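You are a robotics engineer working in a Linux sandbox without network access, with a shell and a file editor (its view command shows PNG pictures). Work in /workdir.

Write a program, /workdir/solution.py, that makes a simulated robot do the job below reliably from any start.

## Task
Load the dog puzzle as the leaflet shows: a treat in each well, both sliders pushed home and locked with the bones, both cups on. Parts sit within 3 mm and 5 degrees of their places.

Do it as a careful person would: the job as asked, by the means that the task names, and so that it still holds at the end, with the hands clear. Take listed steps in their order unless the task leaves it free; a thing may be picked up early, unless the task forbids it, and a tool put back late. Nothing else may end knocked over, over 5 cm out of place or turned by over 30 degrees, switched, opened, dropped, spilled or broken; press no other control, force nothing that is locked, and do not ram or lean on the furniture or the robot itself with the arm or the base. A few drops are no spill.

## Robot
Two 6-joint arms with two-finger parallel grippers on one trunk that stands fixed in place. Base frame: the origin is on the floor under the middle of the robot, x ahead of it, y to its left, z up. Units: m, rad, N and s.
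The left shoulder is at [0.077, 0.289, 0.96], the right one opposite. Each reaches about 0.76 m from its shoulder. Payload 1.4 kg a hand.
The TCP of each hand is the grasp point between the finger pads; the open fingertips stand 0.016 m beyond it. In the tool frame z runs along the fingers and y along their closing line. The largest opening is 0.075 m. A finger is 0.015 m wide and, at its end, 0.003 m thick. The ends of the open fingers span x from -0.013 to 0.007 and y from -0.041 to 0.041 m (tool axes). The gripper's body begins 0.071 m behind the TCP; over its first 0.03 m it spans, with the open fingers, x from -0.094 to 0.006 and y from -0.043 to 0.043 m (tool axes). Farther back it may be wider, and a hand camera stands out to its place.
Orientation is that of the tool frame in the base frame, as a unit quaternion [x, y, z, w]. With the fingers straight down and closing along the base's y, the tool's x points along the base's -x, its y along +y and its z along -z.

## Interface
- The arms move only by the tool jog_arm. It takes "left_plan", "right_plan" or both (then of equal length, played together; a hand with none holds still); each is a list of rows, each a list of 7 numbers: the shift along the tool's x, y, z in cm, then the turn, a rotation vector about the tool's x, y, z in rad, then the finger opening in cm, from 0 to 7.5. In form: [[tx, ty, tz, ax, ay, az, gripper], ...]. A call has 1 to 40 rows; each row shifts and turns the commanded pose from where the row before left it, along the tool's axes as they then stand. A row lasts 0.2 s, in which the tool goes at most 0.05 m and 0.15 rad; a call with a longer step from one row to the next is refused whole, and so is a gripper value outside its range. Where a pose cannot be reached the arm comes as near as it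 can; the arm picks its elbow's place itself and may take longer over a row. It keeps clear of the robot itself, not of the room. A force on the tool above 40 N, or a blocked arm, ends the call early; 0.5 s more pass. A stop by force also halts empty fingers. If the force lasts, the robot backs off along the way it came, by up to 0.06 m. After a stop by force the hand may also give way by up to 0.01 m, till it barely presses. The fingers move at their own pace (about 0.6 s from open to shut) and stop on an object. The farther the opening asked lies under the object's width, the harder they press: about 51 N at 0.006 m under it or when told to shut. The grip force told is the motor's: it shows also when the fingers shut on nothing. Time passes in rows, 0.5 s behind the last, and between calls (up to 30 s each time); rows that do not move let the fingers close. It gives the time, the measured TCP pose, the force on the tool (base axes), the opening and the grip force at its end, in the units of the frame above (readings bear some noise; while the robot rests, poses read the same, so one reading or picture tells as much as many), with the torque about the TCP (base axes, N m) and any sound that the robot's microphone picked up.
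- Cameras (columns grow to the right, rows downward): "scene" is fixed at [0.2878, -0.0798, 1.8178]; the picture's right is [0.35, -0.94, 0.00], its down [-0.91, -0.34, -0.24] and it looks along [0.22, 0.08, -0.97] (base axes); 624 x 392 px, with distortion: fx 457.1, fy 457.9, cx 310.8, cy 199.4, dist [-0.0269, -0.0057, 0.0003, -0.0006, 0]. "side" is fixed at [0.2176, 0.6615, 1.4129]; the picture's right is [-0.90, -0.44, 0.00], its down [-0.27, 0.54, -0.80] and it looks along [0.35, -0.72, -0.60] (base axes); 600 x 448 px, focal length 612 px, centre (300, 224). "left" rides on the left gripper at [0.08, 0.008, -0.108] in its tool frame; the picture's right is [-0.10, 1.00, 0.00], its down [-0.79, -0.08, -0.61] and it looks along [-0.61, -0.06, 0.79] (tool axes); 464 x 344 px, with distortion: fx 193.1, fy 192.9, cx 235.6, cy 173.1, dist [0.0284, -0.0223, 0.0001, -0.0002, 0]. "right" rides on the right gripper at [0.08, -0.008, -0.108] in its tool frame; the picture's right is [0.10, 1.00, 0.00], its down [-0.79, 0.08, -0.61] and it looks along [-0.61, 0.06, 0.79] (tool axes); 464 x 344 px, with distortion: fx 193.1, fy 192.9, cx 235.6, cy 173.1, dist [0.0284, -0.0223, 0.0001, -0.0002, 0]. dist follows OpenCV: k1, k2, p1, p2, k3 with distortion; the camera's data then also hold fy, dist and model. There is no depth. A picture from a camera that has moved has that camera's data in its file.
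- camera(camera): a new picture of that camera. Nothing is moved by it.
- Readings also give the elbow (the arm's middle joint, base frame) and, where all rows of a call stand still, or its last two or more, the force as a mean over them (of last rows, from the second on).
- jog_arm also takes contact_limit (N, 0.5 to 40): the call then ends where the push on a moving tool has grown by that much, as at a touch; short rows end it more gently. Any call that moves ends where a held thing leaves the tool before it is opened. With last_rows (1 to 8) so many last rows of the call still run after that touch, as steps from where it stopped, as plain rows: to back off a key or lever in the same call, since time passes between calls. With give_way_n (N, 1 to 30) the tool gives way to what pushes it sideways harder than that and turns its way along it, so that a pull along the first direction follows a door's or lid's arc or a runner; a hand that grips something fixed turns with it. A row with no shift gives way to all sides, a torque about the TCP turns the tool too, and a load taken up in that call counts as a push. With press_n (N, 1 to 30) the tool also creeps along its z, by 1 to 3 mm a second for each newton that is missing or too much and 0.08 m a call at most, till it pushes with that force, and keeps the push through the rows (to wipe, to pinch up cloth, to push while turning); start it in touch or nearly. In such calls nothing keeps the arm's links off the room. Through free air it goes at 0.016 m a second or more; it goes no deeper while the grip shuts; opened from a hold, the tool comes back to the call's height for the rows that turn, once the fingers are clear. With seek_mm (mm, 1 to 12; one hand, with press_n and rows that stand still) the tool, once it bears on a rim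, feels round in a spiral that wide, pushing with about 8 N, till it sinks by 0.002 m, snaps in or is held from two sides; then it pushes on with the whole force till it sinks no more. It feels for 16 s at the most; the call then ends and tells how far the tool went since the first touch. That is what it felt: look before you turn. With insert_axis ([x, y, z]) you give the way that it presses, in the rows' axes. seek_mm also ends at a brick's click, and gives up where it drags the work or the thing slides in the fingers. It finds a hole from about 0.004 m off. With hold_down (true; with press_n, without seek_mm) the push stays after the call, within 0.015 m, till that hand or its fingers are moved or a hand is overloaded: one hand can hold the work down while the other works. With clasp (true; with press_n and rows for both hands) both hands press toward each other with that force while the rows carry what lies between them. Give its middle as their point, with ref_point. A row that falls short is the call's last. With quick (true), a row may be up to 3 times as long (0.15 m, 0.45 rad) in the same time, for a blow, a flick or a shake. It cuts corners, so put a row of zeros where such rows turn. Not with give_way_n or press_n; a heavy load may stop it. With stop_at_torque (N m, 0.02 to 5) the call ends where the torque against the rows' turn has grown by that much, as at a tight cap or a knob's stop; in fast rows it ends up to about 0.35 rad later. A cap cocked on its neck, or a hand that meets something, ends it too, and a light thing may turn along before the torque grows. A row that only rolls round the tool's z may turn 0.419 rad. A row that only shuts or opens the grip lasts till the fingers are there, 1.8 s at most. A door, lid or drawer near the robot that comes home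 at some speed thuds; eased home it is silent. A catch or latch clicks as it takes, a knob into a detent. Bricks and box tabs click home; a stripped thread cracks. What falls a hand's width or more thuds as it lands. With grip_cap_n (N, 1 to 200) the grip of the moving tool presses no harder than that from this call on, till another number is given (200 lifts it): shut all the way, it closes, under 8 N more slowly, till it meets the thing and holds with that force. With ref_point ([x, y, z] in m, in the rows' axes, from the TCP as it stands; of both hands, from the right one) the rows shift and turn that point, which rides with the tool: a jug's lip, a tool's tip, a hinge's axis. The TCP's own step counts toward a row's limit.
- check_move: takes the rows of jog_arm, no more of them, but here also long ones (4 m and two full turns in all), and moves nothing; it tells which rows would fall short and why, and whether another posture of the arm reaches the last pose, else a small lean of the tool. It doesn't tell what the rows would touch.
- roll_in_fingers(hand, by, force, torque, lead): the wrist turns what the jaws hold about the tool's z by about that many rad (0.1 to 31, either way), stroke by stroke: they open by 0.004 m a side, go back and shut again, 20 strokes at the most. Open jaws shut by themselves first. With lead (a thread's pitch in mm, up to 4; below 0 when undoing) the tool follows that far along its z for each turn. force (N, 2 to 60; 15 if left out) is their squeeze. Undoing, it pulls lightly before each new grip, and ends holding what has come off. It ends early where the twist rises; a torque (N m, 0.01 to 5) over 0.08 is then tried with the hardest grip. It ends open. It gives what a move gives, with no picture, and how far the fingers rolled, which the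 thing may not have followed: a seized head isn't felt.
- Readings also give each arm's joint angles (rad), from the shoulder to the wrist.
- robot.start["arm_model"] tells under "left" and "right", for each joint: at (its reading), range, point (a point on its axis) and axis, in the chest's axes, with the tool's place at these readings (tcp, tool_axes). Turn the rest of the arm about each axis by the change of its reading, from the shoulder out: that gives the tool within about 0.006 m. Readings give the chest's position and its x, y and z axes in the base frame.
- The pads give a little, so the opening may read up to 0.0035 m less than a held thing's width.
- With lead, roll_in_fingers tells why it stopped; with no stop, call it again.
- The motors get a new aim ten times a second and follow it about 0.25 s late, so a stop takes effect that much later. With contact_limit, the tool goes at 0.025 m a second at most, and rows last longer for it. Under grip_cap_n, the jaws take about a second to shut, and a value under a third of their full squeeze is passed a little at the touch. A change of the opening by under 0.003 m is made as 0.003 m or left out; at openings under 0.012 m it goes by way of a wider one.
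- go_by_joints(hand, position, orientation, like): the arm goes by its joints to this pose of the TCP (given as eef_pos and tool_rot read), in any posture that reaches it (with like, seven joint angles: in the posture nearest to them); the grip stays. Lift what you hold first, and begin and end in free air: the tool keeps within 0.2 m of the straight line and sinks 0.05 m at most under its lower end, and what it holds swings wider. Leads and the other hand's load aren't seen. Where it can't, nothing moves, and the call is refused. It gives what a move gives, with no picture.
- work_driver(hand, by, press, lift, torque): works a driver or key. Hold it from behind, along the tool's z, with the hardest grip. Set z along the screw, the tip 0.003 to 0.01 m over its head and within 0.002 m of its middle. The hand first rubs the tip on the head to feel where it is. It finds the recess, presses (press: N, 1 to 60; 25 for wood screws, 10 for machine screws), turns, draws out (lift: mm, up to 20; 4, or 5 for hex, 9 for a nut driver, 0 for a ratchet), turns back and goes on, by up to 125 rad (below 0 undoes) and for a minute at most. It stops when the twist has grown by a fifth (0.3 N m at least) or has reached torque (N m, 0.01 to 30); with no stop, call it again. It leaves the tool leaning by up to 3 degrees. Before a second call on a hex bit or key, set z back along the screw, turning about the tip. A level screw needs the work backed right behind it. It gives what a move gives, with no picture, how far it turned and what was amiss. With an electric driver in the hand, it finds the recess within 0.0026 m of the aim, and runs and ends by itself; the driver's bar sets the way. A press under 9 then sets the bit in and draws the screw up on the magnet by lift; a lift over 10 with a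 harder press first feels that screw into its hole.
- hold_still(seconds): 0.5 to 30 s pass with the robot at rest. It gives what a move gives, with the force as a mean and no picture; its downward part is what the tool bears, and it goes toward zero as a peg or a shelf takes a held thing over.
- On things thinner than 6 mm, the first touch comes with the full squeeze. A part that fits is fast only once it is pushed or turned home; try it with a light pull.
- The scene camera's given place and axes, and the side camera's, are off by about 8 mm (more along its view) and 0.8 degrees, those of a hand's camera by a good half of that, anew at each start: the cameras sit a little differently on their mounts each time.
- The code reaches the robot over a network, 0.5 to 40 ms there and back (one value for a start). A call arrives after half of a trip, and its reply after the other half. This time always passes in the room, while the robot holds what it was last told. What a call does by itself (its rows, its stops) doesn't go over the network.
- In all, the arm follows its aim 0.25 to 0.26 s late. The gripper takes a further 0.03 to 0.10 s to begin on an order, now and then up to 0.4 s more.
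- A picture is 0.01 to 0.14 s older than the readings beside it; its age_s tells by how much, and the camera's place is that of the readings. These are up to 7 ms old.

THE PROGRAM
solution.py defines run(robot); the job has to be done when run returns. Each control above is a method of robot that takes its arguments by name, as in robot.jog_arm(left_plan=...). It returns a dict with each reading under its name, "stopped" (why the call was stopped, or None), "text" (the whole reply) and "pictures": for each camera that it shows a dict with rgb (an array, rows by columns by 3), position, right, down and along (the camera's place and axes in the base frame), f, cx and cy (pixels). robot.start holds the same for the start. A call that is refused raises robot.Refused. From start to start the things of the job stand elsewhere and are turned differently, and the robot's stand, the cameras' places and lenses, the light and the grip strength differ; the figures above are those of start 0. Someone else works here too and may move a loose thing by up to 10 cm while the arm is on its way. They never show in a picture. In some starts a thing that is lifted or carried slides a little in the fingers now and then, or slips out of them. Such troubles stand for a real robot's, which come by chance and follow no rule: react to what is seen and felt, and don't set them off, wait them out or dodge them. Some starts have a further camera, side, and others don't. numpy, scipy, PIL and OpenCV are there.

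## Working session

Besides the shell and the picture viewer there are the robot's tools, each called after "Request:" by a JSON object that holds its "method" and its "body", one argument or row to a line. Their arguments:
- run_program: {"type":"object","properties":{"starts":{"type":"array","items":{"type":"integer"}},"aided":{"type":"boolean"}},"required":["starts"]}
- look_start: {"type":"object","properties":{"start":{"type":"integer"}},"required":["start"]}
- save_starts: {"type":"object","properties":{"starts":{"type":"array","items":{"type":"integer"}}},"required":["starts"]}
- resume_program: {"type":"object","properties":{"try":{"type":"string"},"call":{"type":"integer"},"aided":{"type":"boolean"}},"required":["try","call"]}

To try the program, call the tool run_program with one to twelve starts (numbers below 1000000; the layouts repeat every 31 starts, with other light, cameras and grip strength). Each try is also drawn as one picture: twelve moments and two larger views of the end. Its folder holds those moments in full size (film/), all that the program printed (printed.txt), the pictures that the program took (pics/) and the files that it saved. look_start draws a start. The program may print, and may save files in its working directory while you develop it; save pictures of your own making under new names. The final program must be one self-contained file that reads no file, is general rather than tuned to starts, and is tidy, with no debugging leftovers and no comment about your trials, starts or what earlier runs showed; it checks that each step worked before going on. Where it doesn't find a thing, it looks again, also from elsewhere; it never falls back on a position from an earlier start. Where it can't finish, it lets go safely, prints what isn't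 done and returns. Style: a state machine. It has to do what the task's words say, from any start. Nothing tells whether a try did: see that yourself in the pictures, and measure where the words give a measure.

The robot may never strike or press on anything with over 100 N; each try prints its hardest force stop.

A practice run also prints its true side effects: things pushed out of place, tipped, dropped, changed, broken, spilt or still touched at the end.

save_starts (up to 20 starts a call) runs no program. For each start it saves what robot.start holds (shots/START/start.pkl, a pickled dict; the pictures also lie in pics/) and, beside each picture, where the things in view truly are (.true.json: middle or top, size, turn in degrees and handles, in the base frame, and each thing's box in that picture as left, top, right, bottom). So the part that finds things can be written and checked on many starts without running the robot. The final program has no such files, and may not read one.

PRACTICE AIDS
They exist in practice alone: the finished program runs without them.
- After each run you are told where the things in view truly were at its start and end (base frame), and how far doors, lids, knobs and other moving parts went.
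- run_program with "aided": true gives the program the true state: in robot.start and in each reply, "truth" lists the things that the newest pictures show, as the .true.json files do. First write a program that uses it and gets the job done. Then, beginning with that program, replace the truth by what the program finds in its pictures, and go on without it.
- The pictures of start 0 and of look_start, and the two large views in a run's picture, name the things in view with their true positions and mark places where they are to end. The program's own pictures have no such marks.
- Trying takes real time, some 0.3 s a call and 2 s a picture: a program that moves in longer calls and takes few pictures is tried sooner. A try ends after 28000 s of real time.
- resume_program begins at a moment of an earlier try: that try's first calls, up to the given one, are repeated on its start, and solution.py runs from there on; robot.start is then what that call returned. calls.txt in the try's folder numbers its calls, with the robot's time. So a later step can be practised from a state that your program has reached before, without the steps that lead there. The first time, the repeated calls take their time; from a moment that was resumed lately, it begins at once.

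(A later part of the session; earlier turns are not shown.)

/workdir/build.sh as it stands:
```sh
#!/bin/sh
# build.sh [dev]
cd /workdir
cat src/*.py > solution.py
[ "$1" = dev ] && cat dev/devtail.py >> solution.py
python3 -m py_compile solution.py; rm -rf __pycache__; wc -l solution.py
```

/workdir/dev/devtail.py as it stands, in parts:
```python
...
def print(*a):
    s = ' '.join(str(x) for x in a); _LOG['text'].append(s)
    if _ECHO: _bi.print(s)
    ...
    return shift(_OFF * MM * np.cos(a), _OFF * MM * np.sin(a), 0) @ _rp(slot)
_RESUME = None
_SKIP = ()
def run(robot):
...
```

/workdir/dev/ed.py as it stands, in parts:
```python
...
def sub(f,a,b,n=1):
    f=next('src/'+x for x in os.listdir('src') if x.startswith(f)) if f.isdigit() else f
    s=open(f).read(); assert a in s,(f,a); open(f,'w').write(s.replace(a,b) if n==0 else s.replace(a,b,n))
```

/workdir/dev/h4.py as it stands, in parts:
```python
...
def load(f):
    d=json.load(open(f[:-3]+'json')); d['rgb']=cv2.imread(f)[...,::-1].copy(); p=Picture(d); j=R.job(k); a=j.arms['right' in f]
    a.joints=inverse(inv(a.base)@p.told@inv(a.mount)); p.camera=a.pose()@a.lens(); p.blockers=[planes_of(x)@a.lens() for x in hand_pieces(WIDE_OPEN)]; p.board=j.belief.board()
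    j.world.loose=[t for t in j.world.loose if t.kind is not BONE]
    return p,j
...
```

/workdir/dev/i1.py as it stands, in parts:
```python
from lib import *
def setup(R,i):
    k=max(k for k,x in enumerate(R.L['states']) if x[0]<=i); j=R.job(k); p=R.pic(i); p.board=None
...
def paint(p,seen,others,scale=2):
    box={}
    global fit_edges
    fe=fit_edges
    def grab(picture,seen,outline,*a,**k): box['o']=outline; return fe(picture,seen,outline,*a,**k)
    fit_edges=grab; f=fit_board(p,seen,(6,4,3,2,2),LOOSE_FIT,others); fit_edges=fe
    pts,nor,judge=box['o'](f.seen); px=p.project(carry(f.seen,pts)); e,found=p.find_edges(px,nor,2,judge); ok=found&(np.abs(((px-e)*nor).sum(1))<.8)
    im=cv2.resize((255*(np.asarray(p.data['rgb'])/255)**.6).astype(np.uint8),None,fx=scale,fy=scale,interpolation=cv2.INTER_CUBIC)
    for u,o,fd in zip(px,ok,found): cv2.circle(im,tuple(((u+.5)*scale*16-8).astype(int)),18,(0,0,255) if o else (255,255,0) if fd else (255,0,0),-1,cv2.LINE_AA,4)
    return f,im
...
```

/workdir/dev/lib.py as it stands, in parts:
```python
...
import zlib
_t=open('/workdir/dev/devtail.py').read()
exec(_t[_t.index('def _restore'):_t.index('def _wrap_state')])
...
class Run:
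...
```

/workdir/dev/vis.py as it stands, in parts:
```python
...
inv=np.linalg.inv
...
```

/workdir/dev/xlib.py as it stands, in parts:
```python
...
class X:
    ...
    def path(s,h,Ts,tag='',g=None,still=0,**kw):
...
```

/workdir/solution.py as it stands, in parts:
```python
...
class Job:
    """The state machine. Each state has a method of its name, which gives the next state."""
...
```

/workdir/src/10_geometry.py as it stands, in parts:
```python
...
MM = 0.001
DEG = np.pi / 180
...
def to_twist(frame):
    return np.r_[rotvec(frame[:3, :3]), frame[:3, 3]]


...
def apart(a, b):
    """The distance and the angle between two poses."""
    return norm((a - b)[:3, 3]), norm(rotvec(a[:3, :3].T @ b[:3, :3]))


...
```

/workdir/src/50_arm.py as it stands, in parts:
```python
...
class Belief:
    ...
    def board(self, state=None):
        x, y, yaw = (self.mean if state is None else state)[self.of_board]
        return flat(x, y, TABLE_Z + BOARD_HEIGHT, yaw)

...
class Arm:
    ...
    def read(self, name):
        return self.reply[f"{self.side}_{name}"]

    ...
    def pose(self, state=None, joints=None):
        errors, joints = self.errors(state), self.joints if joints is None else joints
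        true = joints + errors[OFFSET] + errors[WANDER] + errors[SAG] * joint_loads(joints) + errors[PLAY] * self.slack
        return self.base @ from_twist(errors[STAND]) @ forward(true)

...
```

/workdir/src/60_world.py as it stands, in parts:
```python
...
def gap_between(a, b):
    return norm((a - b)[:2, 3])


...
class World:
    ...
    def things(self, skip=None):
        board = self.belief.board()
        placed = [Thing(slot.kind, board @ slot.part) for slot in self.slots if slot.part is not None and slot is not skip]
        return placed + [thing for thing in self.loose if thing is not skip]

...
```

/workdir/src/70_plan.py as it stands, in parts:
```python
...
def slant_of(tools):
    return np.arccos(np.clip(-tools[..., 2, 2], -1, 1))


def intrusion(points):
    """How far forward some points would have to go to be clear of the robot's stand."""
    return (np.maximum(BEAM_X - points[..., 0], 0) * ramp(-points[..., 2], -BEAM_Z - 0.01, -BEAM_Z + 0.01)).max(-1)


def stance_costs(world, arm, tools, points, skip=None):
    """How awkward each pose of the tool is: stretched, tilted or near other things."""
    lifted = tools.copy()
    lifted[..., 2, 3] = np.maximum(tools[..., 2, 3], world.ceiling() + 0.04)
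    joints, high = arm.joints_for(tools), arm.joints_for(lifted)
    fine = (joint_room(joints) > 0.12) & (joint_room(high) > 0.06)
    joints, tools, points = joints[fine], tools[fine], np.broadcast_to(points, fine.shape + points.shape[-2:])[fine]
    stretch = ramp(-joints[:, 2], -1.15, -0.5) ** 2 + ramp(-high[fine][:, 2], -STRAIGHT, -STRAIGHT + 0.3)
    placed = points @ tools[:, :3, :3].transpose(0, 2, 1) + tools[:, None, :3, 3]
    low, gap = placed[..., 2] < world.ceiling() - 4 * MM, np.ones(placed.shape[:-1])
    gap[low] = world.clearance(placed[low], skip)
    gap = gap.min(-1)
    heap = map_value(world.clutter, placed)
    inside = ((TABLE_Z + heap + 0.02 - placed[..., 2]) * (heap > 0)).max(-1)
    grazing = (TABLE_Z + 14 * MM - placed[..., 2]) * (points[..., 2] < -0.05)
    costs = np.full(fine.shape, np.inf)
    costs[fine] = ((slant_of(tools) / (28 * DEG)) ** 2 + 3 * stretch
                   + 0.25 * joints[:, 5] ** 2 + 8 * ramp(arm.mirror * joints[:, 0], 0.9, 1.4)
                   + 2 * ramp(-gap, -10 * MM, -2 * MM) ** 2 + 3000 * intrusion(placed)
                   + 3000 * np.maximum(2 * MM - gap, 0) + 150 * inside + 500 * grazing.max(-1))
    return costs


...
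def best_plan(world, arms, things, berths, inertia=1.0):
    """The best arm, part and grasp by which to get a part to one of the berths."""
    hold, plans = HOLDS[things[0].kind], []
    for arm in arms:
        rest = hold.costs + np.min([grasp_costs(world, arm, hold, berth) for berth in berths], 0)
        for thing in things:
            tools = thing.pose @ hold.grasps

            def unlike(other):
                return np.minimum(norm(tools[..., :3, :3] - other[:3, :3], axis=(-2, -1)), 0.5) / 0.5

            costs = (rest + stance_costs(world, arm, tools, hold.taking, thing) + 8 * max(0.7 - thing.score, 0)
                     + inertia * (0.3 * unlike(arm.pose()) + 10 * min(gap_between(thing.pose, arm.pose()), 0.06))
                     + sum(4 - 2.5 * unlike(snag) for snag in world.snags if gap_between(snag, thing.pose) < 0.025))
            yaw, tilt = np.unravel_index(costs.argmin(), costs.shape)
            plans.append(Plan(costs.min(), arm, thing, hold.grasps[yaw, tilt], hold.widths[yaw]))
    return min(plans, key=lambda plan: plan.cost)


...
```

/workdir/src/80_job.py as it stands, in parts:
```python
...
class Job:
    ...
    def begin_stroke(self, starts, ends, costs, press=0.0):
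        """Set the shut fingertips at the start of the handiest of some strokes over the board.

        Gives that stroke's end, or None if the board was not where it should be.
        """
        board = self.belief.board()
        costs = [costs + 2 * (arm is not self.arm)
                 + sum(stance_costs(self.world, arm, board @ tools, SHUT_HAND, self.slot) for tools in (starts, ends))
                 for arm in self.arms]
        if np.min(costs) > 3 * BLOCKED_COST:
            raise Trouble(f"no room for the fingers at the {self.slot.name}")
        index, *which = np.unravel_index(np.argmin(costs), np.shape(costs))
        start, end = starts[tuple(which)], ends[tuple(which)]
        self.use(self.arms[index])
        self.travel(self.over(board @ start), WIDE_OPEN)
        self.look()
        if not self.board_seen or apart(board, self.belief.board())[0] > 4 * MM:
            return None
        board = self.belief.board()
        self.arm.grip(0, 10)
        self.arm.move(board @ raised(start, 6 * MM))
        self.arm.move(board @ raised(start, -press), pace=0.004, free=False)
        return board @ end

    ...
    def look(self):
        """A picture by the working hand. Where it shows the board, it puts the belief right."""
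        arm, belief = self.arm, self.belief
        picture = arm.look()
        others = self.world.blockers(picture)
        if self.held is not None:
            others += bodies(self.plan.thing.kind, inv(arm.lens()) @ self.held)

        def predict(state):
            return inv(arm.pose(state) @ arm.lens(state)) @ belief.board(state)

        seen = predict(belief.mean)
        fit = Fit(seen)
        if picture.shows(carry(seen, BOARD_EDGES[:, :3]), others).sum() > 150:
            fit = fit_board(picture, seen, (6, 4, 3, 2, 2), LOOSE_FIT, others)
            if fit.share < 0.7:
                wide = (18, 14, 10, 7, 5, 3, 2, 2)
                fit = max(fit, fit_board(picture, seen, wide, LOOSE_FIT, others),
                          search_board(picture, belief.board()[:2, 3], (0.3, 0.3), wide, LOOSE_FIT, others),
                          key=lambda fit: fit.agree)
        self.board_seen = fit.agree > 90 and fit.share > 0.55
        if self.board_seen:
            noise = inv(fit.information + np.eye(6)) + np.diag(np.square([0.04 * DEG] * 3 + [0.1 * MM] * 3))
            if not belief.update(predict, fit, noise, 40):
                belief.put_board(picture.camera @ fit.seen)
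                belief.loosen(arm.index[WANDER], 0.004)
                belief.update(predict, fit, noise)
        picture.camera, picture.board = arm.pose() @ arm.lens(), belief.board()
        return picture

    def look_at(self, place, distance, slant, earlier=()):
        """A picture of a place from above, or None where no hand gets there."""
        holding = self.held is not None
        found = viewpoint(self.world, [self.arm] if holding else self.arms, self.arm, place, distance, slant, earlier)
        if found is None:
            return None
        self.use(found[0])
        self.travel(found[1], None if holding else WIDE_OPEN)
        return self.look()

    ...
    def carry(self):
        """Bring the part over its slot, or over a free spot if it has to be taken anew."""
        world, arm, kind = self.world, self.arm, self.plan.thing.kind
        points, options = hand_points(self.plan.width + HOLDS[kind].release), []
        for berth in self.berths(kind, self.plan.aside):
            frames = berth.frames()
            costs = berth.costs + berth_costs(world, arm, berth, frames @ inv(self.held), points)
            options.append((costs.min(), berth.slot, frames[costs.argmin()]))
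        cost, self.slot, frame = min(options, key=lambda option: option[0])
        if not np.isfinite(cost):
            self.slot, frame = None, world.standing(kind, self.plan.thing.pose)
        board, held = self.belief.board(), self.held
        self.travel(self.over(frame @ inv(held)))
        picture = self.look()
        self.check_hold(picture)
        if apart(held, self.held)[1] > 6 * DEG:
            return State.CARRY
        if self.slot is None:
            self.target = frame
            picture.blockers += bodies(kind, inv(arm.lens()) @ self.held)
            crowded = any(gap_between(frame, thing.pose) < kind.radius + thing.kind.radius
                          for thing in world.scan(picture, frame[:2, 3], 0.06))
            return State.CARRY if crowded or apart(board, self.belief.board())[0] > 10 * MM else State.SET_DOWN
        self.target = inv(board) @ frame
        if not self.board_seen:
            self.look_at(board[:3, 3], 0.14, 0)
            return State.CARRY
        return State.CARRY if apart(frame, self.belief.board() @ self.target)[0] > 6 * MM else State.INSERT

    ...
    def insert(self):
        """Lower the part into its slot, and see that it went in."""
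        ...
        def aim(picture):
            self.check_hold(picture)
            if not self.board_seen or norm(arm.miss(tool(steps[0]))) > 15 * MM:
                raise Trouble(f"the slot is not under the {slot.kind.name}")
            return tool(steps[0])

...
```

View /workdir/v/a.png

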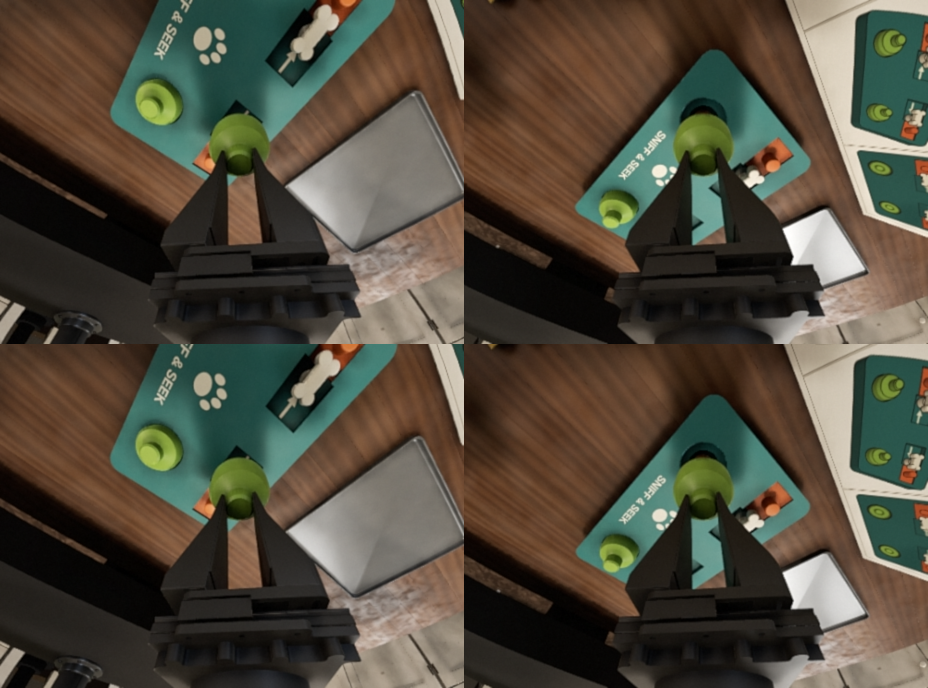

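```bash
cd /workdir/dev; python3 - <<'E'
s=open('i1.py').read()
s=s.replace("from lib import *","from lib import *\nimport lib").replace("    global fit_edges\n    fe=fit_edges","    fe=lib.fit_edges").replace("fit_edges=grab; f=","lib.fit_edges=grab; f=").replace("others); fit_edges=fe","others); lib.fit_edges=fe")
open('i1.py','w').write(s)
E
python3 i1.py
```

```text
148 0.5 0.9114992022514343
169 0.528125 0.93524169921875
```

View /workdir/v/a.png

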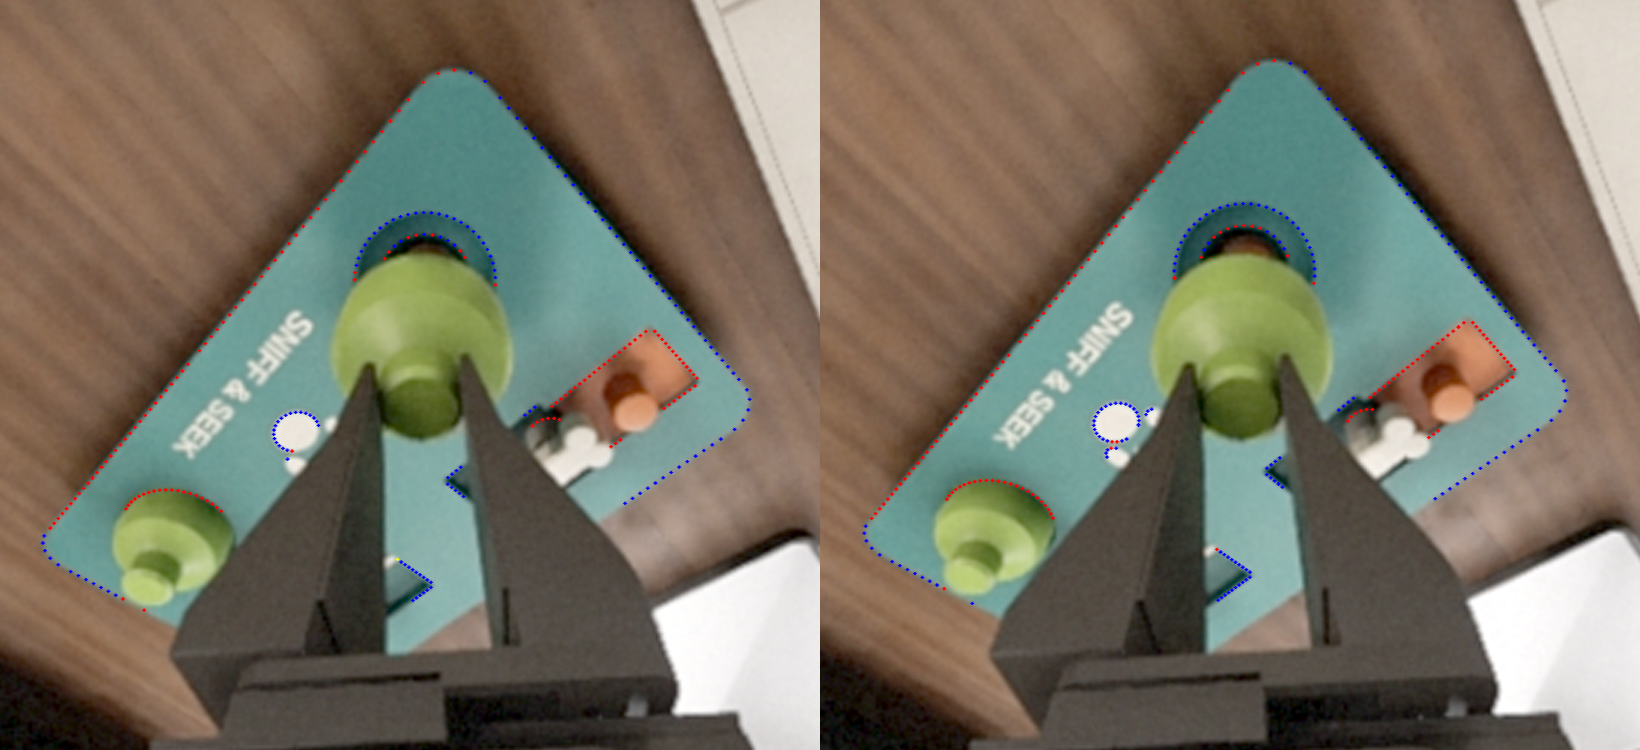

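```bash
cd /workdir/dev; cat > i2.py <<'E'
from lib import *
rows=[]
for d in sorted(glob.glob('/workdir/runs/0[23]*')):
    if not os.path.exists(d+'/log.pkl') or int(os.path.basename(d)[:3])<20: continue
    try: R=Run(os.path.basename(d))
    except Exception as e: print(d,e); continue
    by={}
    for f in R.fits:
        if f[1]=='board' and R.calls[f[0]][1].get('camera') in('left','right'): by.setdefault(f[0],[]).append(f)
    for i,F in by.items():
        f=max(F,key=lambda f:f[4]); g=F[0][2]
        dv=to_twist(inv(g)@f[3].astype(float)); rows.append((os.path.basename(d),i,f[4],f[5],f[7]/max(f[5],1e-6),norm(dv[:3])/DEG,norm(dv[3:])/MM,os.path.exists(R.files.get(i,'/x'))))
pickle.dump(rows,open('/tmp/rows.pkl','wb')); print(len(rows))
E
python3 i2.py; python3 - <<'E'
import pickle,numpy as np
rows=pickle.load(open('/tmp/rows.pkl','rb'))
A=np.array([r[2:7] for r in rows]); ok=(A[:,0]>90)&(A[:,1]>.55)
print('accepted clarity pct',np.percentile(A[ok,2],[0,.5,1,5,25,50]).round(2), 'dev',np.percentile(A[ok,4],[50,90,99]).round(1))
for r in sorted((r for r,o in zip(rows,ok) if not o),key=lambda r:-r[4]): print(r[0][:3]+r[0][9:],r[1],r[2],f's{r[3]:.2f} c{r[4]:.2f} {r[5]:.1f}d {r[6]:.0f}mm',end=' | ')
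E
```

```text
5785
accepted clarity pct [0.56 0.69 0.71 0.8  0.89 0.92] dev [ 1.   3.  21.5]
0361038 504 82 s0.40 c0.96 0.2d 1mm | 025139 434 104 s0.50 c0.95 0.3d 1mm | 0361038 483 85 s0.43 c0.94 0.4d 1mm | 0361007 491 167 s0.53 c0.94 0.7d 2mm | 0361007 486 173 s0.54 c0.94 0.6d 3mm | 0361007 527 174 s0.54 c0.94 0.7d 2mm | 0361007 501 164 s0.52 c0.93 0.6d 2mm | 0361007 522 164 s0.52 c0.93 0.7d 2mm | 024125 216 93 s0.47 c0.93 0.4d 1mm | 0361007 463 153 s0.52 c0.93 0.8d 1mm | 0361007 517 175 s0.54 c0.93 0.7d 3mm | 0361007 506 164 s0.51 c0.93 0.7d 3mm | 0361007 496 163 s0.52 c0.93 0.5d 3mm | 0361007 532 171 s0.53 c0.93 0.7d 2mm | 0361007 481 160 s0.51 c0.93 0.9d 3mm | 0361007 469 154 s0.51 c0.92 0.8d 2mm | 0361007 512 150 s0.51 c0.92 0.8d 2mm | 0361007 475 152 s0.51 c0.92 0.7d 2mm | 02045 530 102 s0.46 c0.92 0.3d 0mm | 024125 223 109 s0.49 c0.92 0.8d 3mm | 027149 405 89 s0.54 c0.92 0.1d 2mm | 0361038 518 225 s0.54 c0.90 0.2d 1mm | 027152 367 86 s0.59 c0.90 0.3d 4mm | 027149 328 99 s0.50 c0.87 0.2d 1mm | 027149 330 95 s0.50 c0.86 0.2d 1mm | 02026 323 269 s0.55 c0.85 0.3d 1mm | 027149 398 114 s0.48 c0.84 0.2d 1mm | 027149 204 104 s0.54 c0.84 0.6d 8mm | 025141 204 73 s0.56 c0.83 0.3d 3mm | 02051 197 39 s0.75 c0.83 67.8d 94mm | 024135 341 100 s0.55 c0.82 1.6d 3mm | 025143 387 107 s0.43 c0.82 0.1d 2mm | 02048 310 116 s0.54 c0.82 0.4d 2mm | 02048 259 88 s0.57 c0.81 0.5d 2mm | 027151 218 177 s0.47 c0.81 0.2d 2mm | 02045 504 130 s0.50 c0.80 0.4d 2mm | 027151 428 146 s0.54 c0.79 0.1d 1mm | 024132 340 141 s0.53 c0.79 0.2d 1mm | 02026 339 225 s0.50 c0.79 0.2d 1mm | 02026 309 133 s0.50 c0.79 0.3d 1mm | 0361007 438 159 s0.54 c0.78 0.4d 3mm | 02045 178 182 s0.40 c0.78 50.8d 299mm | 027153 426 132 s0.54 c0.76 0.2d 1mm | 02048 313 73 s0.46 c0.76 0.8d 5mm | 02045 175 193 s0.44 c0.75 51.7d 314mm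 | 025138 59 88 s0.68 c0.74 0.9d 2mm | 02026 302 94 s0.34 c0.73 0.2d 1mm | 027150 336 130 s0.46 c0.72 0.5d 1mm | 024126 268 101 s0.50 c0.72 0.5d 4mm | 027149 388 183 s0.54 c0.71 0.2d 2mm | 027149 391 182 s0.54 c0.71 0.3d 2mm | 025137 375 152 s0.52 c0.71 0.4d 2mm | 02057 297 130 s0.50 c0.71 0.9d 1mm | 027151 210 120 s0.43 c0.70 0.3d 2mm | 025143 380 171 s0.45 c0.70 0.3d 3mm | 025137 381 162 s0.55 c0.70 0.3d 2mm | 027150 329 133 s0.35 c0.68 0.2d 1mm | 027175 363 150 s0.46 c0.67 0.1d 6mm | 02057 290 103 s0.39 c0.67 0.5d 2mm | 027175 84 149 s0.55 c0.65 0.6d 4mm | 027175 87 144 s0.55 c0.64 0.5d 7mm | 027149 309 118 s0.43 c0.59 0.5d 2mm | 025141 280 114 s0.45 c0.55 0.3d 1mm | 024127 138 124 s0.44 c0.55 13.2d 15mm | 02048 280 102 s0.41 c0.54 0.6d 3mm | 027149 312 114 s0.42 c0.51 0.5d 1mm | 0200 603 106 s0.54 c0.51 179.9d 4mm | 02048 283 93 s0.36 c0.50 0.2d 1mm | 027169 140 120 s0.18 c0.46 47.2d 315mm | 027149 10 174 s0.34 c0.39 11.3d 53mm | 0361007 457 149 s0.40 c0.35 180.0d 1mm | 027149 16 197 s0.31 c0.35 11.8d 51mm | 025142 8 236 s0.32 c0.33 9.4d 41mm | 025140 8 223 s0.30 c0.26 10.4d 57mm | 024128 35 66 s0.29 c0.25 3.3d 3mm | 027149 13 90 s0.13 c0.20 12.2d 22mm | 027149 7 170 s0.22 c0.17 5.2d 56mm | 02051 171 33 s0.09 c0.08 8.5d 19mm | 
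```

```bash
cd /workdir; grep -n -A3 -B6 -E "pic (175|178) " runs/020_start45/log.txt | cut -c1-150; grep -n "BOARD MOVED" runs/020_start45/log.txt; python3 - <<'E'
import pickle,numpy as np
rows=pickle.load(open('/tmp/rows.pkl','rb'))
A=np.array([r[2:7] for r in rows]); ok=(A[:,0]>90)&(A[:,1]>.55); m=A[:,1]*A[:,2]
print('accepted merit pct',np.percentile(m[ok],[0,.1,.5,1,5]).round(2))
for r,o,x in zip(rows,ok,m):
    if o and (x<.42 or r[5]>7 or r[6]>40): print(r[0][:3]+r[0][9:],r[1],r[2],f's{r[3]:.2f} c{r[4]:.2f} m{x:.2f} {r[5]:.1f}d {r[6]:.0f}mm',end=' | ')
E
cat src/60_world.py
```

```text
284-    pic 172 board 184 0.77 jump 0.15deg 0.3mm
285-    track treat [296.8  39. ] ok 71 m0.62 n1 [-1.1  3.3 -0. ] tilt 0.0
286-    plan 8.0 left treat [295.8  42.3 740. ] tilt 35 yaw -60 w 23 
287-[60] call 173 t=366 GRASP
288-    grip 39.0 -> 39.0 F 0.1
289-    move l to [292.1  48.9 757.5] err [-0.8 -0.3 -0.7] 0.25deg F [0.1, 0.7, 1.1] op 39.0
290:    pic 175 no board (193 0.44)
291-    track treat [295.8  42.3] ok 64 m0.55 n7 [ 1.9 -4.7 -1. ] tilt 0.0
292-    move l to [293.9  44.2 756.5] err [-1.3 -0.2 -1.5] 0.24deg F [-2.5, 2.3, 2.6] op 39.0
293-    move l to [294.5  44.3 757.3] err [-0.1 -0.2 -0.4] 0.30deg F [0.4, -0.8, 2.6] op 39.0
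294:    pic 178 no board (182 0.40)
295-    track treat [297.6  37.6] ok 68 m0.57 n7 [0.9 0.6 0.3] tilt 0.0
296-    grip 0.0 -> 21.0 F 6.5
297-[61] call 181 t=380 LIFT
6:    pic 8 board 681 0.91 jump 2.52deg 10.8mm BOARD MOVED 3
accepted merit pct [0.36 0.4  0.43 0.46 0.56]
02020 8 576 s0.93 c0.87 m0.81 8.6d 57mm | 02048 378 92 s0.56 c0.65 m0.36 2.6d 3mm | 02051 8 561 s0.91 c0.84 m0.77 9.1d 62mm | 02051 200 417 s0.91 c0.95 m0.87 23.3d 114mm | 02062 86 145 s0.56 c0.73 m0.40 0.5d 3mm | 02182 8 522 s0.86 c0.81 m0.70 9.0d 57mm | 02273 23 416 s1.00 c0.96 m0.96 7.7d 26mm | 02282 8 532 s0.85 c0.82 m0.69 9.0d 57mm | 02382 8 536 s0.85 c0.80 m0.68 8.8d 56mm | 024124 250 254 s0.59 c0.70 m0.41 0.1d 1mm | 024127 130 346 s0.67 c0.56 m0.38 0.3d 3mm | 024128 44 260 s0.65 c0.91 m0.59 0.9d 72mm | 024130 44 181 s0.84 c0.85 m0.71 2.4d 89mm | 024130 352 206 s0.63 c0.57 m0.36 2.3d 6mm | 024131 8 697 s0.90 c0.89 m0.80 5.3d 48mm | 024135 23 404 s0.97 c0.94 m0.91 7.4d 23mm | 025138 23 599 s0.97 c0.95 m0.92 7.3d 26mm | 025140 282 101 s0.58 c0.68 m0.40 1.7d 6mm | 025140 286 106 s0.59 c0.71 m0.42 0.3d 4mm | 025141 287 225 s0.62 c0.67 m0.42 0.5d 6mm | 025142 11 528 s0.94 c0.88 m0.83 3.3d 41mm | 025144 8 631 s0.93 c0.88 m0.81 8.3d 69mm | 027138 23 600 s0.97 c0.94 m0.91 7.3d 25mm | 027138 482 181 s0.59 c0.68 m0.40 0.2d 1mm | 027148 8 712 s0.92 c0.87 m0.80 6.0d 40mm | 027149 19 374 s0.84 c0.86 m0.72 6.2d 41mm | 027149 316 172 s0.55 c0.73 m0.40 0.4d 2mm | 027153 8 692 s0.89 c0.82 m0.73 4.7d 41mm | 027153 419 193 s0.58 c0.70 m0.41 0.3d 2mm | 027154 422 211 s0.56 c0.70 m0.39 0.1d 2mm | 027169 24 600 s0.95 c0.92 m0.87 7.4d 25mm | 027169 456 180 s0.57 c0.71 m0.40 0.2d 1mm | 027169 458 173 s0.57 c0.71 m0.40 0.1d 1mm | 027175 8 538 s0.87 c0.79 m0.68 8.8d 40mm | 027175 47 296 s0.95 c0.91 m0.86 6.9d 82mm | 0331023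 64 219 s0.63 c0.66 m0.42 0.4d 3mm | 0341023 31 211 s0.58 c0.71 m0.41 0.7d 6mm | 

# ---------------------------------------------------------------- what lies where

REGION_MIDDLE, REGION_HALF = np.array([0.54, 0.04]), np.array([0.36, 0.58])
MAP_CELL = 5 * MM
HOME_X = END_X - 25.5
UNSEEN, DOUBTFUL, CONFIRMED = 0.5, 0.6, 0.8             # scores of a loose part
# How far a fit may stray from its guess: in lean, in yaw, along the table and in height.
STANDING = (0.1 * DEG, 10 * DEG, 8 * MM, 0.1 * MM)
LEANING = (6 * DEG, 10 * DEG, 8 * MM, 3 * MM)
HALF_IN = (4 * DEG, 10 * DEG, 8 * MM, 2 * MM)
JUST_SEEN = (0.1 * DEG, 1 * DEG, 0.6 * MM, 1 * MM)      # a low camera tells a part's height better than its distance
NEARBY = [shift(6 * MM * x, 6 * MM * y, 0) for x, y in ((0, 0), (1, 0), (-1, 0), (0, 1), (0, -1))]


@dataclass(eq=False)
class Thing:
    kind: Kind
    pose: np.ndarray
    score: float = 1.0          # of its match from above
    merit: float = 0.0          # of its last fit in a hand's picture


@dataclass(eq=False)
class Slot:
    """A part's place. Poses are in the board's frame, and heights are those of the part's foot."""
    name: str
    kind: Kind
    entry: np.ndarray           # where the part is set down
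    home: np.ndarray            # where it is to end
    rim: float                  # where it would first bear if it missed
    part: np.ndarray = None     # where it was last seen, once it is in
    done: bool = False

    def misfit(self, part, floor):
        """How far a part is from lying level on the floor of this slot's recess; up to 1 is as good as none."""
        x, y, _ = (part - self.home)[:3, 3]
        if self.kind is TREAT:
            return np.hypot(x, y) / (8 * MM)
        yaw = wrap(yaw_of(part), self.kind.period) if self.kind.period else 0
        return max(np.hypot(0 if self.kind is SLIDER else x, y) / (2.6 * MM), (part[2, 3] - floor) / (3 * MM),
                   tilt_of(part) / (4.2 * DEG), abs(yaw) / (3.2 * DEG))

    def seats(self, part):
        """Little shows of a slider in its channel, but there it can only lie level, and under the lips it is caught."""
        x, y, z = np.abs(part - self.entry)[:3, 3]
        if self.kind is SLIDER and x > 20 * MM and max(y, z) < 5 * MM:
            return True
        return self.misfit(part, self.home[2, 3]) < (1.7 if self.kind is SLIDER else 1)

    def at_home(self, part, tries=np.inf):
        """Whether a part may stay. The margin for a treat's measured place shrinks with the tries to centre it."""
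        if self.kind is SLIDER:
            return self.seats(part) and abs(part[0, 3]) > abs(self.home[0, 3]) - 1.5 * MM
        return self.seats(part) and gap_between(part, self.home) < min(1.9 + 0.15 * tries if self.kind is TREAT else 3, 3) * MM


def board_slots():
    """All places, in the leaflet's order."""
    rows = [("treat in channel well", TREAT, WELL_X, WELL_X, CHANNEL_Y, WELL_FLOOR, CHANNEL_FLOOR),
            ("treat in cup well", TREAT, SEAT_X, SEAT_X, SEAT_Y, CUP_WELL_FLOOR, SEAT_FLOOR),
            ("slider", SLIDER, (ENTRY_X + LIP_X) / 2, HOME_X, CHANNEL_Y, CHANNEL_FLOOR, 0),
            ("bone", BONE, HOLE_X, HOLE_X, CHANNEL_Y, HOLE_FLOOR, CHANNEL_FLOOR),
            ("cup", CUP, SEAT_X, SEAT_X, SEAT_Y, SEAT_FLOOR, 0)]
    return [Slot(f"{end} {name}", kind, *(flat(sign * x * MM, y * MM, z * MM) for x in (entry_x, home_x)), rim * MM)
            for name, kind, entry_x, home_x, y, z, rim in rows for sign, end in ((-1, "left"), (1, "right"))]


def gap_between(a, b):
    return norm((a - b)[:2, 3])


def overlap(a, b):
    return gap_between(a.pose, b.pose) < 0.9 * (a.kind.foot + b.kind.foot)


def map_value(image, points):
    cells = np.round((points[..., :2] - REGION_MIDDLE + REGION_HALF) / MAP_CELL).astype(int)
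    cells = np.clip(cells, 0, np.array(image.shape[::-1]) - 1)
    return image[cells[..., 1], cells[..., 0]]


class World:
    def __init__(self, belief):
        self.belief = belief
        self.slots = board_slots()
        self.loose = []
        self.snags = []                             # poses of the tool at which no part could be taken
        self.tray = None
        self.clutter = np.zeros((2, 2), np.float32)  # a map of the heights to keep above
        self.bare = np.zeros((2, 2), np.float32)     # a map of how far the free table top extends

    def things(self, skip=None):
        board = self.belief.board()
        placed = [Thing(slot.kind, board @ slot.part) for slot in self.slots if slot.part is not None and slot is not skip]
        return placed + [thing for thing in self.loose if thing is not skip]

    def blockers(self, picture, skip=None):
        return [planes for thing in self.things(skip)
                if thing.kind is not TREAT and not (isinstance(skip, Thing) and overlap(skip, thing))
                for planes in bodies(thing.kind, inv(picture.camera) @ thing.pose)]

    def from_board(self, points):
        return box_distance(carry(inv(self.belief.board()), points), BOARD_HALF, 17 * MM)

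    def from_tray(self, points):
        if self.tray is None:
            return np.ones(np.shape(points)[:-1])
        return box_distance(carry(inv(self.tray), points), TRAY_HALF, TRAY_CORNER)

    def standing(self, kind, frame):
        """The pose in which a part would stand level there."""
        board, place = self.belief.board(), frame[:3, 3]
        on_board = board[2, 3] + board_height(carry(inv(board), place), kind.foot - 3 * MM)
        return flat(*place[:2], max(on_board, TABLE_Z + TRAY_FLOOR * (self.from_tray(place) < 0)), yaw_of(frame))

    def ceiling(self):
        """A height above the board and all parts."""
        tops = [carry(thing.pose, thing.kind.corners)[:, 2].max() for thing in self.things()]
        return max(tops + [TABLE_Z + TRAY_FLOOR + CUP.height]) + 14 * MM

    def clearance(self, points, skip=None):
        """The distance of each point from the board, the tray's rim, the parts and the room under them."""
        beside = np.abs(self.from_tray(points) + TRAY_WALL / 2) - TRAY_WALL / 2
        gap = np.minimum(board_distance(carry(inv(self.belief.board()), points)),
                         prism_distance(beside, points[..., 2] - TABLE_Z - TRAY_RIM))
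        for thing in self.things(skip):
            x, y, _ = thing.pose[:3, 3]
            near = np.hypot(points[:, 0] - x, points[:, 1] - y) < thing.kind.radius + 0.012 + 0.05 * tilt_of(thing.pose)
            for planes in thing.kind.planes:
                planes = planes @ inv(thing.pose)
                planes = planes[planes[:, 2] > -0.3]
                gap[near] = np.minimum(gap[near], (points[near] @ planes[:, :3].T + planes[:, 3]).max(-1))
        return gap

    def by_a_heap(self, thing):
        return map_value(self.clutter, carry(thing.pose, about(2, np.arange(12) * 30 * DEG) @ (0.04, 0, 0))).any()

    def track_tray(self, picture):
        """Fit the tray anew, so that its walls are known from the same picture as the parts beside them."""
        if self.tray is not None:
            fit = fit_tray(picture, inv(picture.camera) @ self.tray, (12, 9, 6, 4, 3, 2), self.blockers(picture))
            if fit.agree > 35 and fit.share > 0.55:
                tray = picture.camera @ fit.seen
                self.tray = flat(*tray[:2, 3], TABLE_Z, yaw_of(tray))

    def map_table(self, picture):
        """Find the tray, and take all else that is large and not the table's wood for a heap to keep off."""
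        rgb, valid, places = picture.from_above(REGION_MIDDLE, REGION_HALF, TABLE_Z + 5 * MM, MAP_CELL)
        wood = like_table(rgb, valid)
        metal = np.maximum(like_metal(rgb), 0.5 * ~wood) * (self.from_board(places) > 0)
        score, tray = match_rectangle(metal, valid, places, TRAY_HALF, MAP_CELL)
        if score > 0.5:
            self.tray = flat(*tray[:2, 3], TABLE_Z, yaw_of(tray))
        self.track_tray(picture)

        def depth(mask, operation, size):
            disc = cv2.getStructuringElement(cv2.MORPH_ELLIPSE, (size, size))
            return MAP_CELL * cv2.distanceTransform(cv2.morphologyEx(mask.astype(np.uint8), operation, disc), cv2.DIST_L2, 5)

        known = (self.from_board(places) < 0.025) | (self.from_tray(places) < 0.01)
        free = depth(valid & (wood | known), cv2.MORPH_OPEN, 3) > 0
        _, patches, sizes, _ = cv2.connectedComponentsWithStats(free.astype(np.uint8), connectivity=4)
        free &= sizes[patches, cv2.CC_STAT_AREA] * MAP_CELL ** 2 > 0.01
        heaps = depth(valid & ~free, cv2.MORPH_OPEN, 13)
        count, patches = cv2.connectedComponents((heaps > 0).astype(np.uint8))
        for patch in (patches == label for label in range(1, count)):
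            if heaps[patch].max() < 1.7 * CUP.radius and like_cup(rgb[patch]).mean() > 0.5:
                heaps[patch] = 0        # a cup, widened by the slant of the view
        self.clutter = np.minimum(3 * heaps, 0.27)
        self.bare = depth(free, cv2.MORPH_CLOSE, 3)

    def matches(self, picture, kinds, middle, half, cell, on_board, least):
        floor = TABLE_Z + (BOARD_HEIGHT - 2 * MM if on_board else TRAY_FLOOR / 2)
        return [Thing(kind, self.standing(kind, place), score) for kind in kinds
                for score, place in peaks(*match_face(picture, kind, middle, half, floor, cell), floor, least, 1.6 * kind.radius)
                if (self.from_board(place[:3, 3]) < 5 * MM) == on_board and map_value(self.clutter, place[:3, 3]) < 0.02]

    def candidates(self, picture, middle, half, cell, on_board=False):
        """What looks like an upright part, without those that overlap a likelier one."""
        found, kept = self.matches(picture, KINDS, middle, half, cell, on_board, 0.5), []
        for thing in sorted(found, key=lambda thing: 0.35 * (thing.kind is TREAT) - thing.score):
            if all(gap_between(thing.pose, other.pose) > 0.8 * (thing.kind.radius + other.kind.radius) for other in kept):
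                kept.append(thing)
        return kept

    def take_stock(self, picture):
        """List the loose parts anew from the scene camera's picture, but forget none that it fails to show."""
        kept = [old for old in self.loose if old.kind in FALLEN or self.from_board(old.pose[:3, 3]) < 0]
        found = [new for new in self.candidates(picture, REGION_MIDDLE, REGION_HALF, 1.6 * MM)
                 if not any(overlap(new, old) for old in kept) and (new.score > DOUBTFUL or not self.by_a_heap(new))]
        unseen = [Thing(old.kind, old.pose, UNSEEN) for old in self.loose if not any(overlap(new, old) for new in kept + found)]
        self.loose = kept + found + unseen

    def fit_standing(self, picture, kind, guesses, skip, freedom=STANDING):
        """The best fit of a part from some guesses, first close by and then farther off."""
        others, (lean, yaw, slide, rise) = self.blockers(picture, skip), freedom
        sigma = [lean, lean, yaw if kind.period else 1e-4, slide, slide, rise]
        starts = ([(guess, (5, 3, 2, 2)) for guess in guesses]
                  + [(near @ guess, (12, 9, 6, 4, 3, 2)) for near in NEARBY for guess in guesses])
        return best_fit(fit_part(picture, kind, inv(picture.camera) @ guess, reaches, sigma, others=others)
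                        for guess, reaches in starts)

    def share_in_view(self, picture, thing):
        face = carry(inv(picture.camera) @ thing.pose, thing.kind.face[:, :3])
        return picture.shows(face, self.blockers(picture, thing)).mean()

    def track(self, picture, thing, least=LIKELY):
        """Fit a loose part anew in a hand's picture. Tells whether it is there."""
        if self.share_in_view(picture, thing) < 0.3:
            return False
        fit = self.fit_standing(picture, thing.kind, [self.standing(thing.kind, thing.pose)], thing)
        if fit.merit < SURE:
            leaning = self.fit_standing(picture, thing.kind, [thing.pose], thing, LEANING)
            fit = leaning if leaning.merit > fit.merit + 0.15 else fit
        if fit.merit < least:
            return False
        thing.pose, thing.score = picture.camera @ fit.seen, max(thing.score, CONFIRMED)
        thing.merit = fit.merit * (1 - 0.5 * ramp(tilt_of(thing.pose), 0, 20 * DEG))
        return True

    def confirm(self, picture, thing):
        """Fit a part that was just seen once more, between the fingers and in their shade. Tells whether it is there."""
        guesses = [self.standing(thing.kind, thing.pose)] + [thing.pose] * int(tilt_of(thing.pose) > DEG)
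        fit = self.fit_standing(picture, thing.kind, guesses, thing, JUST_SEEN)
        if fit.merit > FAINT:
            thing.pose = picture.camera @ fit.seen
        return fit.merit > FAINT

    def scan(self, picture, middle, half, on_board=False):
        """Put right what is known of the loose parts round a place. Gives those that the picture shows."""
        if self.from_tray(np.r_[middle, TABLE_Z]) < half:
            self.track_tray(picture)
        near = [thing for thing in self.loose if norm(thing.pose[:2, 3] - middle) < half + 0.05]
        found = [thing for thing in near if self.track(picture, thing)]
        self.loose = [thing for thing in self.loose
                      if thing not in near or thing.score > UNSEEN or self.share_in_view(picture, thing) < 0.9]
        placed = [thing for thing in self.things() if thing not in self.loose]
        for new in self.candidates(picture, middle, (half, half), 1.25 * MM, on_board):
            if not any(overlap(new, old) for old in found + placed) and self.track(picture, new, STRONG):
                self.loose = [old for old in self.loose if old in found or not overlap(new, old)] + [new]
                found.append(new)
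        return found

    def scan_fallen(self, picture, part, middle, least=STRONG):
        """Look for a toppled part close round a place. It displaces a known part only if it fits better."""
        kinds = [kind for kind in FALLEN if kind.part is part]
        beside = self.from_board(np.r_[middle, TABLE_Z])
        found = [thing for on_board, possible in ((False, beside > -0.04), (True, beside < 0.04)) if possible
                 for thing in self.matches(picture, kinds, middle, (0.06, 0.06), 1.6 * MM, on_board, 0.4)
                 if np.abs(thing.pose[:2, 3] - middle).max() < 0.035]
        others = [thing for thing in self.things() if thing.kind.part is not part and thing.score >= CONFIRMED]
        found = [thing for thing in sorted(found, key=lambda thing: -thing.score)[:6]
                 if self.track(picture, thing, least) and not any(overlap(thing, other) for other in others)]
        new = max(found, key=lambda thing: thing.merit, default=None)
        if new and all(old in self.loose and old.merit < new.merit - 0.1
                       for old in self.things() if old.kind.part is part and overlap(new, old)):
            self.loose = [old for old in self.loose if not overlap(new, old)] + [new]

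    def find_in_slot(self, picture, slot):
        """The merit and the pose of the part in a slot. A treat is too small for its height to be seen."""
        board = self.belief.board()
        to_board = inv(board) @ picture.camera
        guesses = [board @ flat(*slot.part[:2, 3], slot.home[2, 3]), board @ slot.home]
        guesses += [board @ between(slot.entry, slot.home, k / 4) for k in range(4) if slot.kind is SLIDER]
        fit = self.fit_standing(picture, slot.kind, guesses, slot)
        if slot.kind is not TREAT:
            leaning = self.fit_standing(picture, slot.kind, [picture.camera @ fit.seen] + guesses, slot, HALF_IN)
            if leaning.merit > fit.merit + (0.35 if slot.seats(to_board @ leaning.seen) else 0.1):
                fit = leaning
        return fit.merit, to_board @ fit.seen
```

```bash
cd /workdir; cat dev/ed.py; python3 - <<'E'
import sys; sys.path.insert(0,'/workdir/dev')
from ed import sub
sub('80','''                          key=lambda fit: fit.agree)
        self.board_seen = fit.agree > 90 and fit.share > 0.55
''','''                          key=lambda fit: fit.agree * fit.clarity)
        distance, angle = apart(seen, fit.seen)
        as_expected = distance < 6 * MM and angle < 1.5 * DEG
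        self.board_seen = fit.agree > 90 and (fit.share > 0.55 or as_expected and fit.merit > 0.33)
''')
sub('80','''    def look_at(self, place''','''    def sees_board(self):
        """Whether the last picture showed the board. If not, plans avoid this pose of the tool from now on."""
        if not self.board_seen:
            self.world.snags.append(self.arm.pose())
        return self.board_seen

    def look_at(self, place''')
sub('80','if not self.board_seen or apart(board','if not self.sees_board() or apart(board')
sub('80','''        if not self.board_seen:
            self.look_at(board''','''        if not self.sees_board():
            self.look_at(board''')
sub('80','if not self.board_seen or norm(arm.miss','if not self.sees_board() or norm(arm.miss')
sub('60','# poses of the tool at which no part could be taken','# poses of the tool at which a step came to nothing')
sub('70','''def intrusion(points):''','''def unlike(tools, other):
    """How differently some poses are turned from another one, from 0 to 1."""
    return np.minimum(2 * norm(tools[..., :3, :3] - other[:3, :3], axis=(-2, -1)), 1)


def intrusion(points):''')
sub('70','"""How awkward each pose of the tool is: stretched, tilted or near other things."""','"""How awkward each pose of the tool is: stretched, tilted, near other things or like one that failed."""')
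sub('70','''    costs = np.full(fine.shape, np.inf)
    costs[fine] = ((slant_of(tools) / (28 * DEG)) ** 2 + 3 * stretch
''','''    snagged = sum((4 - 2.5 * unlike(tools, snag)) * (norm((tools - snag)[:, :2, 3], axis=1) < 0.025) for snag in world.snags)
    costs = np.full(fine.shape, np.inf)
    costs[fine] = ((slant_of(tools) / (28 * DEG)) ** 2 + 3 * stretch + snagged
''')
sub('70','''            tools = thing.pose @ hold.grasps

            def unlike(other):
                return np.minimum(norm(tools[..., :3, :3] - other[:3, :3], axis=(-2, -1)), 0.5) / 0.5

''','''            tools = thing.pose @ hold.grasps
''')
sub('70','''(0.3 * unlike(arm.pose()) + 10 * min(gap_between(thing.pose, arm.pose()), 0.06))
                     + sum(4 - 2.5 * unlike(snag) for snag in world.snags if gap_between(snag, thing.pose) < 0.025))''','''(0.3 * unlike(tools, arm.pose()) + 10 * min(gap_between(thing.pose, arm.pose()), 0.06)))''')
E
diff -r bak/src_034 src; grep -n "def apart" -A6 src/10*.py
```

```text
import os; os.chdir('/workdir')
def sub(f,a,b,n=1):
    f=next('src/'+x for x in os.listdir('src') if x.startswith(f)) if f.isdigit() else f
    s=open(f).read(); assert a in s,(f,a); open(f,'w').write(s.replace(a,b) if n==0 else s.replace(a,b,n))
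diff -r bak/src_034/60_world.py src/60_world.py
89c89
<         self.snags = []                             # poses of the tool at which no part could be taken
---
>         self.snags = []                             # poses of the tool at which a step came to nothing
diff -r bak/src_034/70_plan.py src/70_plan.py
88a89,93
> def unlike(tools, other):
>     """How differently some poses are turned from another one, from 0 to 1."""
>     return np.minimum(2 * norm(tools[..., :3, :3] - other[:3, :3], axis=(-2, -1)), 1)
> 
> 
95c100
<     """How awkward each pose of the tool is: stretched, tilted or near other things."""
---
>     """How awkward each pose of the tool is: stretched, tilted, near other things or like one that failed."""
108a114
>     snagged = sum((4 - 2.5 * unlike(tools, snag)) * (norm((tools - snag)[:, :2, 3], axis=1) < 0.025) for snag in world.snags)
110c116
<     costs[fine] = ((slant_of(tools) / (28 * DEG)) ** 2 + 3 * stretch
---
>     costs[fine] = ((slant_of(tools) / (28 * DEG)) ** 2 + 3 * stretch + snagged
188,191d193
< 
<             def unlike(other):
<                 return np.minimum(norm(tools[..., :3, :3] - other[:3, :3], axis=(-2, -1)), 0.5) / 0.5
< 
193,194c195
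<                      + inertia * (0.3 * unlike(arm.pose()) + 10 * min(gap_between(thing.pose, arm.pose()), 0.06))
<                      + sum(4 - 2.5 * unlike(snag) for snag in world.snags if gap_between(snag, thing.pose) < 0.025))
---
>                      + inertia * (0.3 * unlike(tools, arm.pose()) + 10 * min(gap_between(thing.pose, arm.pose()), 0.06)))
diff -r bak/src_034/80_job.py src/80_job.py
125c125
<         if not self.board_seen or apart(board, self.belief.board())[0] > 4 * MM:
---
>         if not self.sees_board() or apart(board, self.belief.board())[0] > 4 * MM:
154,155c154,157
<                           key=lambda fit: fit.agree)
<         self.board_seen = fit.agree > 90 and fit.share > 0.55
---
>                           key=lambda fit: fit.agree * fit.clarity)
>         distance, angle = apart(seen, fit.seen)
>         as_expected = distance < 6 * MM and angle < 1.5 * DEG
>         self.board_seen = fit.agree > 90 and (fit.share > 0.55 or as_expected and fit.merit > 0.33)
164a167,172
>     def sees_board(self):
>         """Whether the last picture showed the board. If not, plans avoid this pose of the tool from now on."""
>         if not self.board_seen:
>             self.world.snags.append(self.arm.pose())
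>         return self.board_seen
> 
397c405
<         if not self.board_seen:
---
>         if not self.sees_board():
417c425
<             if not self.board_seen or norm(arm.miss(tool(steps[0]))) > 15 * MM:
---
>             if not self.sees_board() or norm(arm.miss(tool(steps[0]))) > 15 * MM:
77:def apart(a, b):
78-    """The distance and the angle between two poses."""
79-    return norm((a - b)[:3, 3]), norm(rotvec(a[:3, :3].T @ b[:3, :3]))
80-
81-
82-def carry(frame, points):
83-    return np.asarray(points) @ frame[:3, :3].T + frame[:3, 3]
```

```bash
cd /workdir; cat > dev/res.py <<'E'
from lib import *
import base64
R=Run(sys.argv[1]); s=R.L['states'][int(sys.argv[2])]
open('/workdir/solution.py','a').write("\n_RESUME = (%r, %r)\n"%(s[1],base64.b64encode(s[2]).decode())); print('resume call',s[0],s[1])
E
python3 - <<'E'
import sys; sys.path.insert(0,'/workdir/dev')
from ed import sub
sub('dev/devtail.py','_RESUME = None\n','''_BLIND = None
_sb = Job.sees_board
def _sb2(s):
    if _BLIND is not None:
        key = (s.slot.name, s.held is None); b = _BLIND.setdefault(key, s.arm.pose())
        if apart(b, s.arm.pose())[1] < 15 * DEG and gap_between(b, s.arm.pose()) < .02: s.board_seen = False; print('    BLINDED', key)
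    return _sb(s)
Job.sees_board = _sb2
_RESUME = None
''')
E
./build.sh dev; cd dev; python3 res.py 036_start1007 133
```

```text
2374 solution.py
resume call 454 carry
```

Request:
{"method": "resume_program", "body": {
  "try": "036_start1007",
  "call": 454,
  "aided": true
}}

```text
start 1007: the program ran to its end; ended at 948 s after 34 calls; force stops 0; side effects: none; picture: runs/037_start1007/film.png
truly, at the start (base frame, m): dog puzzle board middle [0.47, 0.083, 0.757], turned -174.0 degrees; liver treat middle [0.447, -0.145, 0.75], turned -45.0 degrees; liver treat middle [0.431, -0.204, 0.75], turned -90.0 degrees; liver treat middle [0.431, -0.256, 0.75], turned -90.0 degrees; liver treat middle [0.329, -0.211, 0.746], turned 98.0 degrees; puzzle slider middle [0.505, -0.155, 0.757], turned 85.0 degrees; puzzle cup middle [0.582, -0.159, 0.766], turned 7.0 degrees; locking bone middle [0.487, -0.23, 0.765], turned -90.0 degrees; puzzle slider middle [0.499, -0.298, 0.757], turned -90.0 degrees; puzzle cup middle [0.571, -0.29, 0.766], turned -90.0 degrees; locking bone middle [0.638, -0.224, 0.761], turned -97.0 degrees; puzzle parts tray middle [0.505, -0.23, 0.746], turned -90.0 degrees
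truly, at the end (base frame, m): dog puzzle board middle [0.47, 0.083, 0.757], turned -174.0 degrees; liver treat middle [0.364, 0.027, 0.755], turned 72.0 degrees; liver treat middle [0.377, 0.124, 0.766], turned 137.0 degrees; liver treat middle [0.587, 0.051, 0.755], turned -64.0 degrees; liver treat middle [0.554, 0.14, 0.766], turned 173.0 degrees; puzzle slider middle [0.587, 0.049, 0.777], turned -174.0 degrees; puzzle cup middle [0.551, 0.141, 0.79], turned -127.0 degrees; locking bone middle [0.401, 0.03, 0.77], turned 6.0 degrees; puzzle slider middle [0.362, 0.026, 0.777], turned 6.0 degrees; puzzle cup middle [0.378, 0.123, 0.79], turned 26.0 degrees; locking bone middle [0.548, 0.045, 0.77], turned 7.0 degrees; small yellow t-shirt middle [0.562, 0.441, 0.774], its own corners (two of the hem, then the upper outer ends) [[0.562, 0.372, 0.742], [0.562, 0.429, 0.741], [0.656, 0.47, 0.741], [0.48, 0.382, 0.745]], the middle of its top edge [0.567, 0.532, 0.741], 21% lying open; puzzle parts tray middle [0.505, -0.23, 0.746], turned -90.0 degrees
The puzzle is loaded.
END truth OK t2 t2 t2 t2 s0/0 s1/0 b0/1 b1/0 c2/0 c1/0
END cpu 3s clock 948.3 calls 34 pics 11
```

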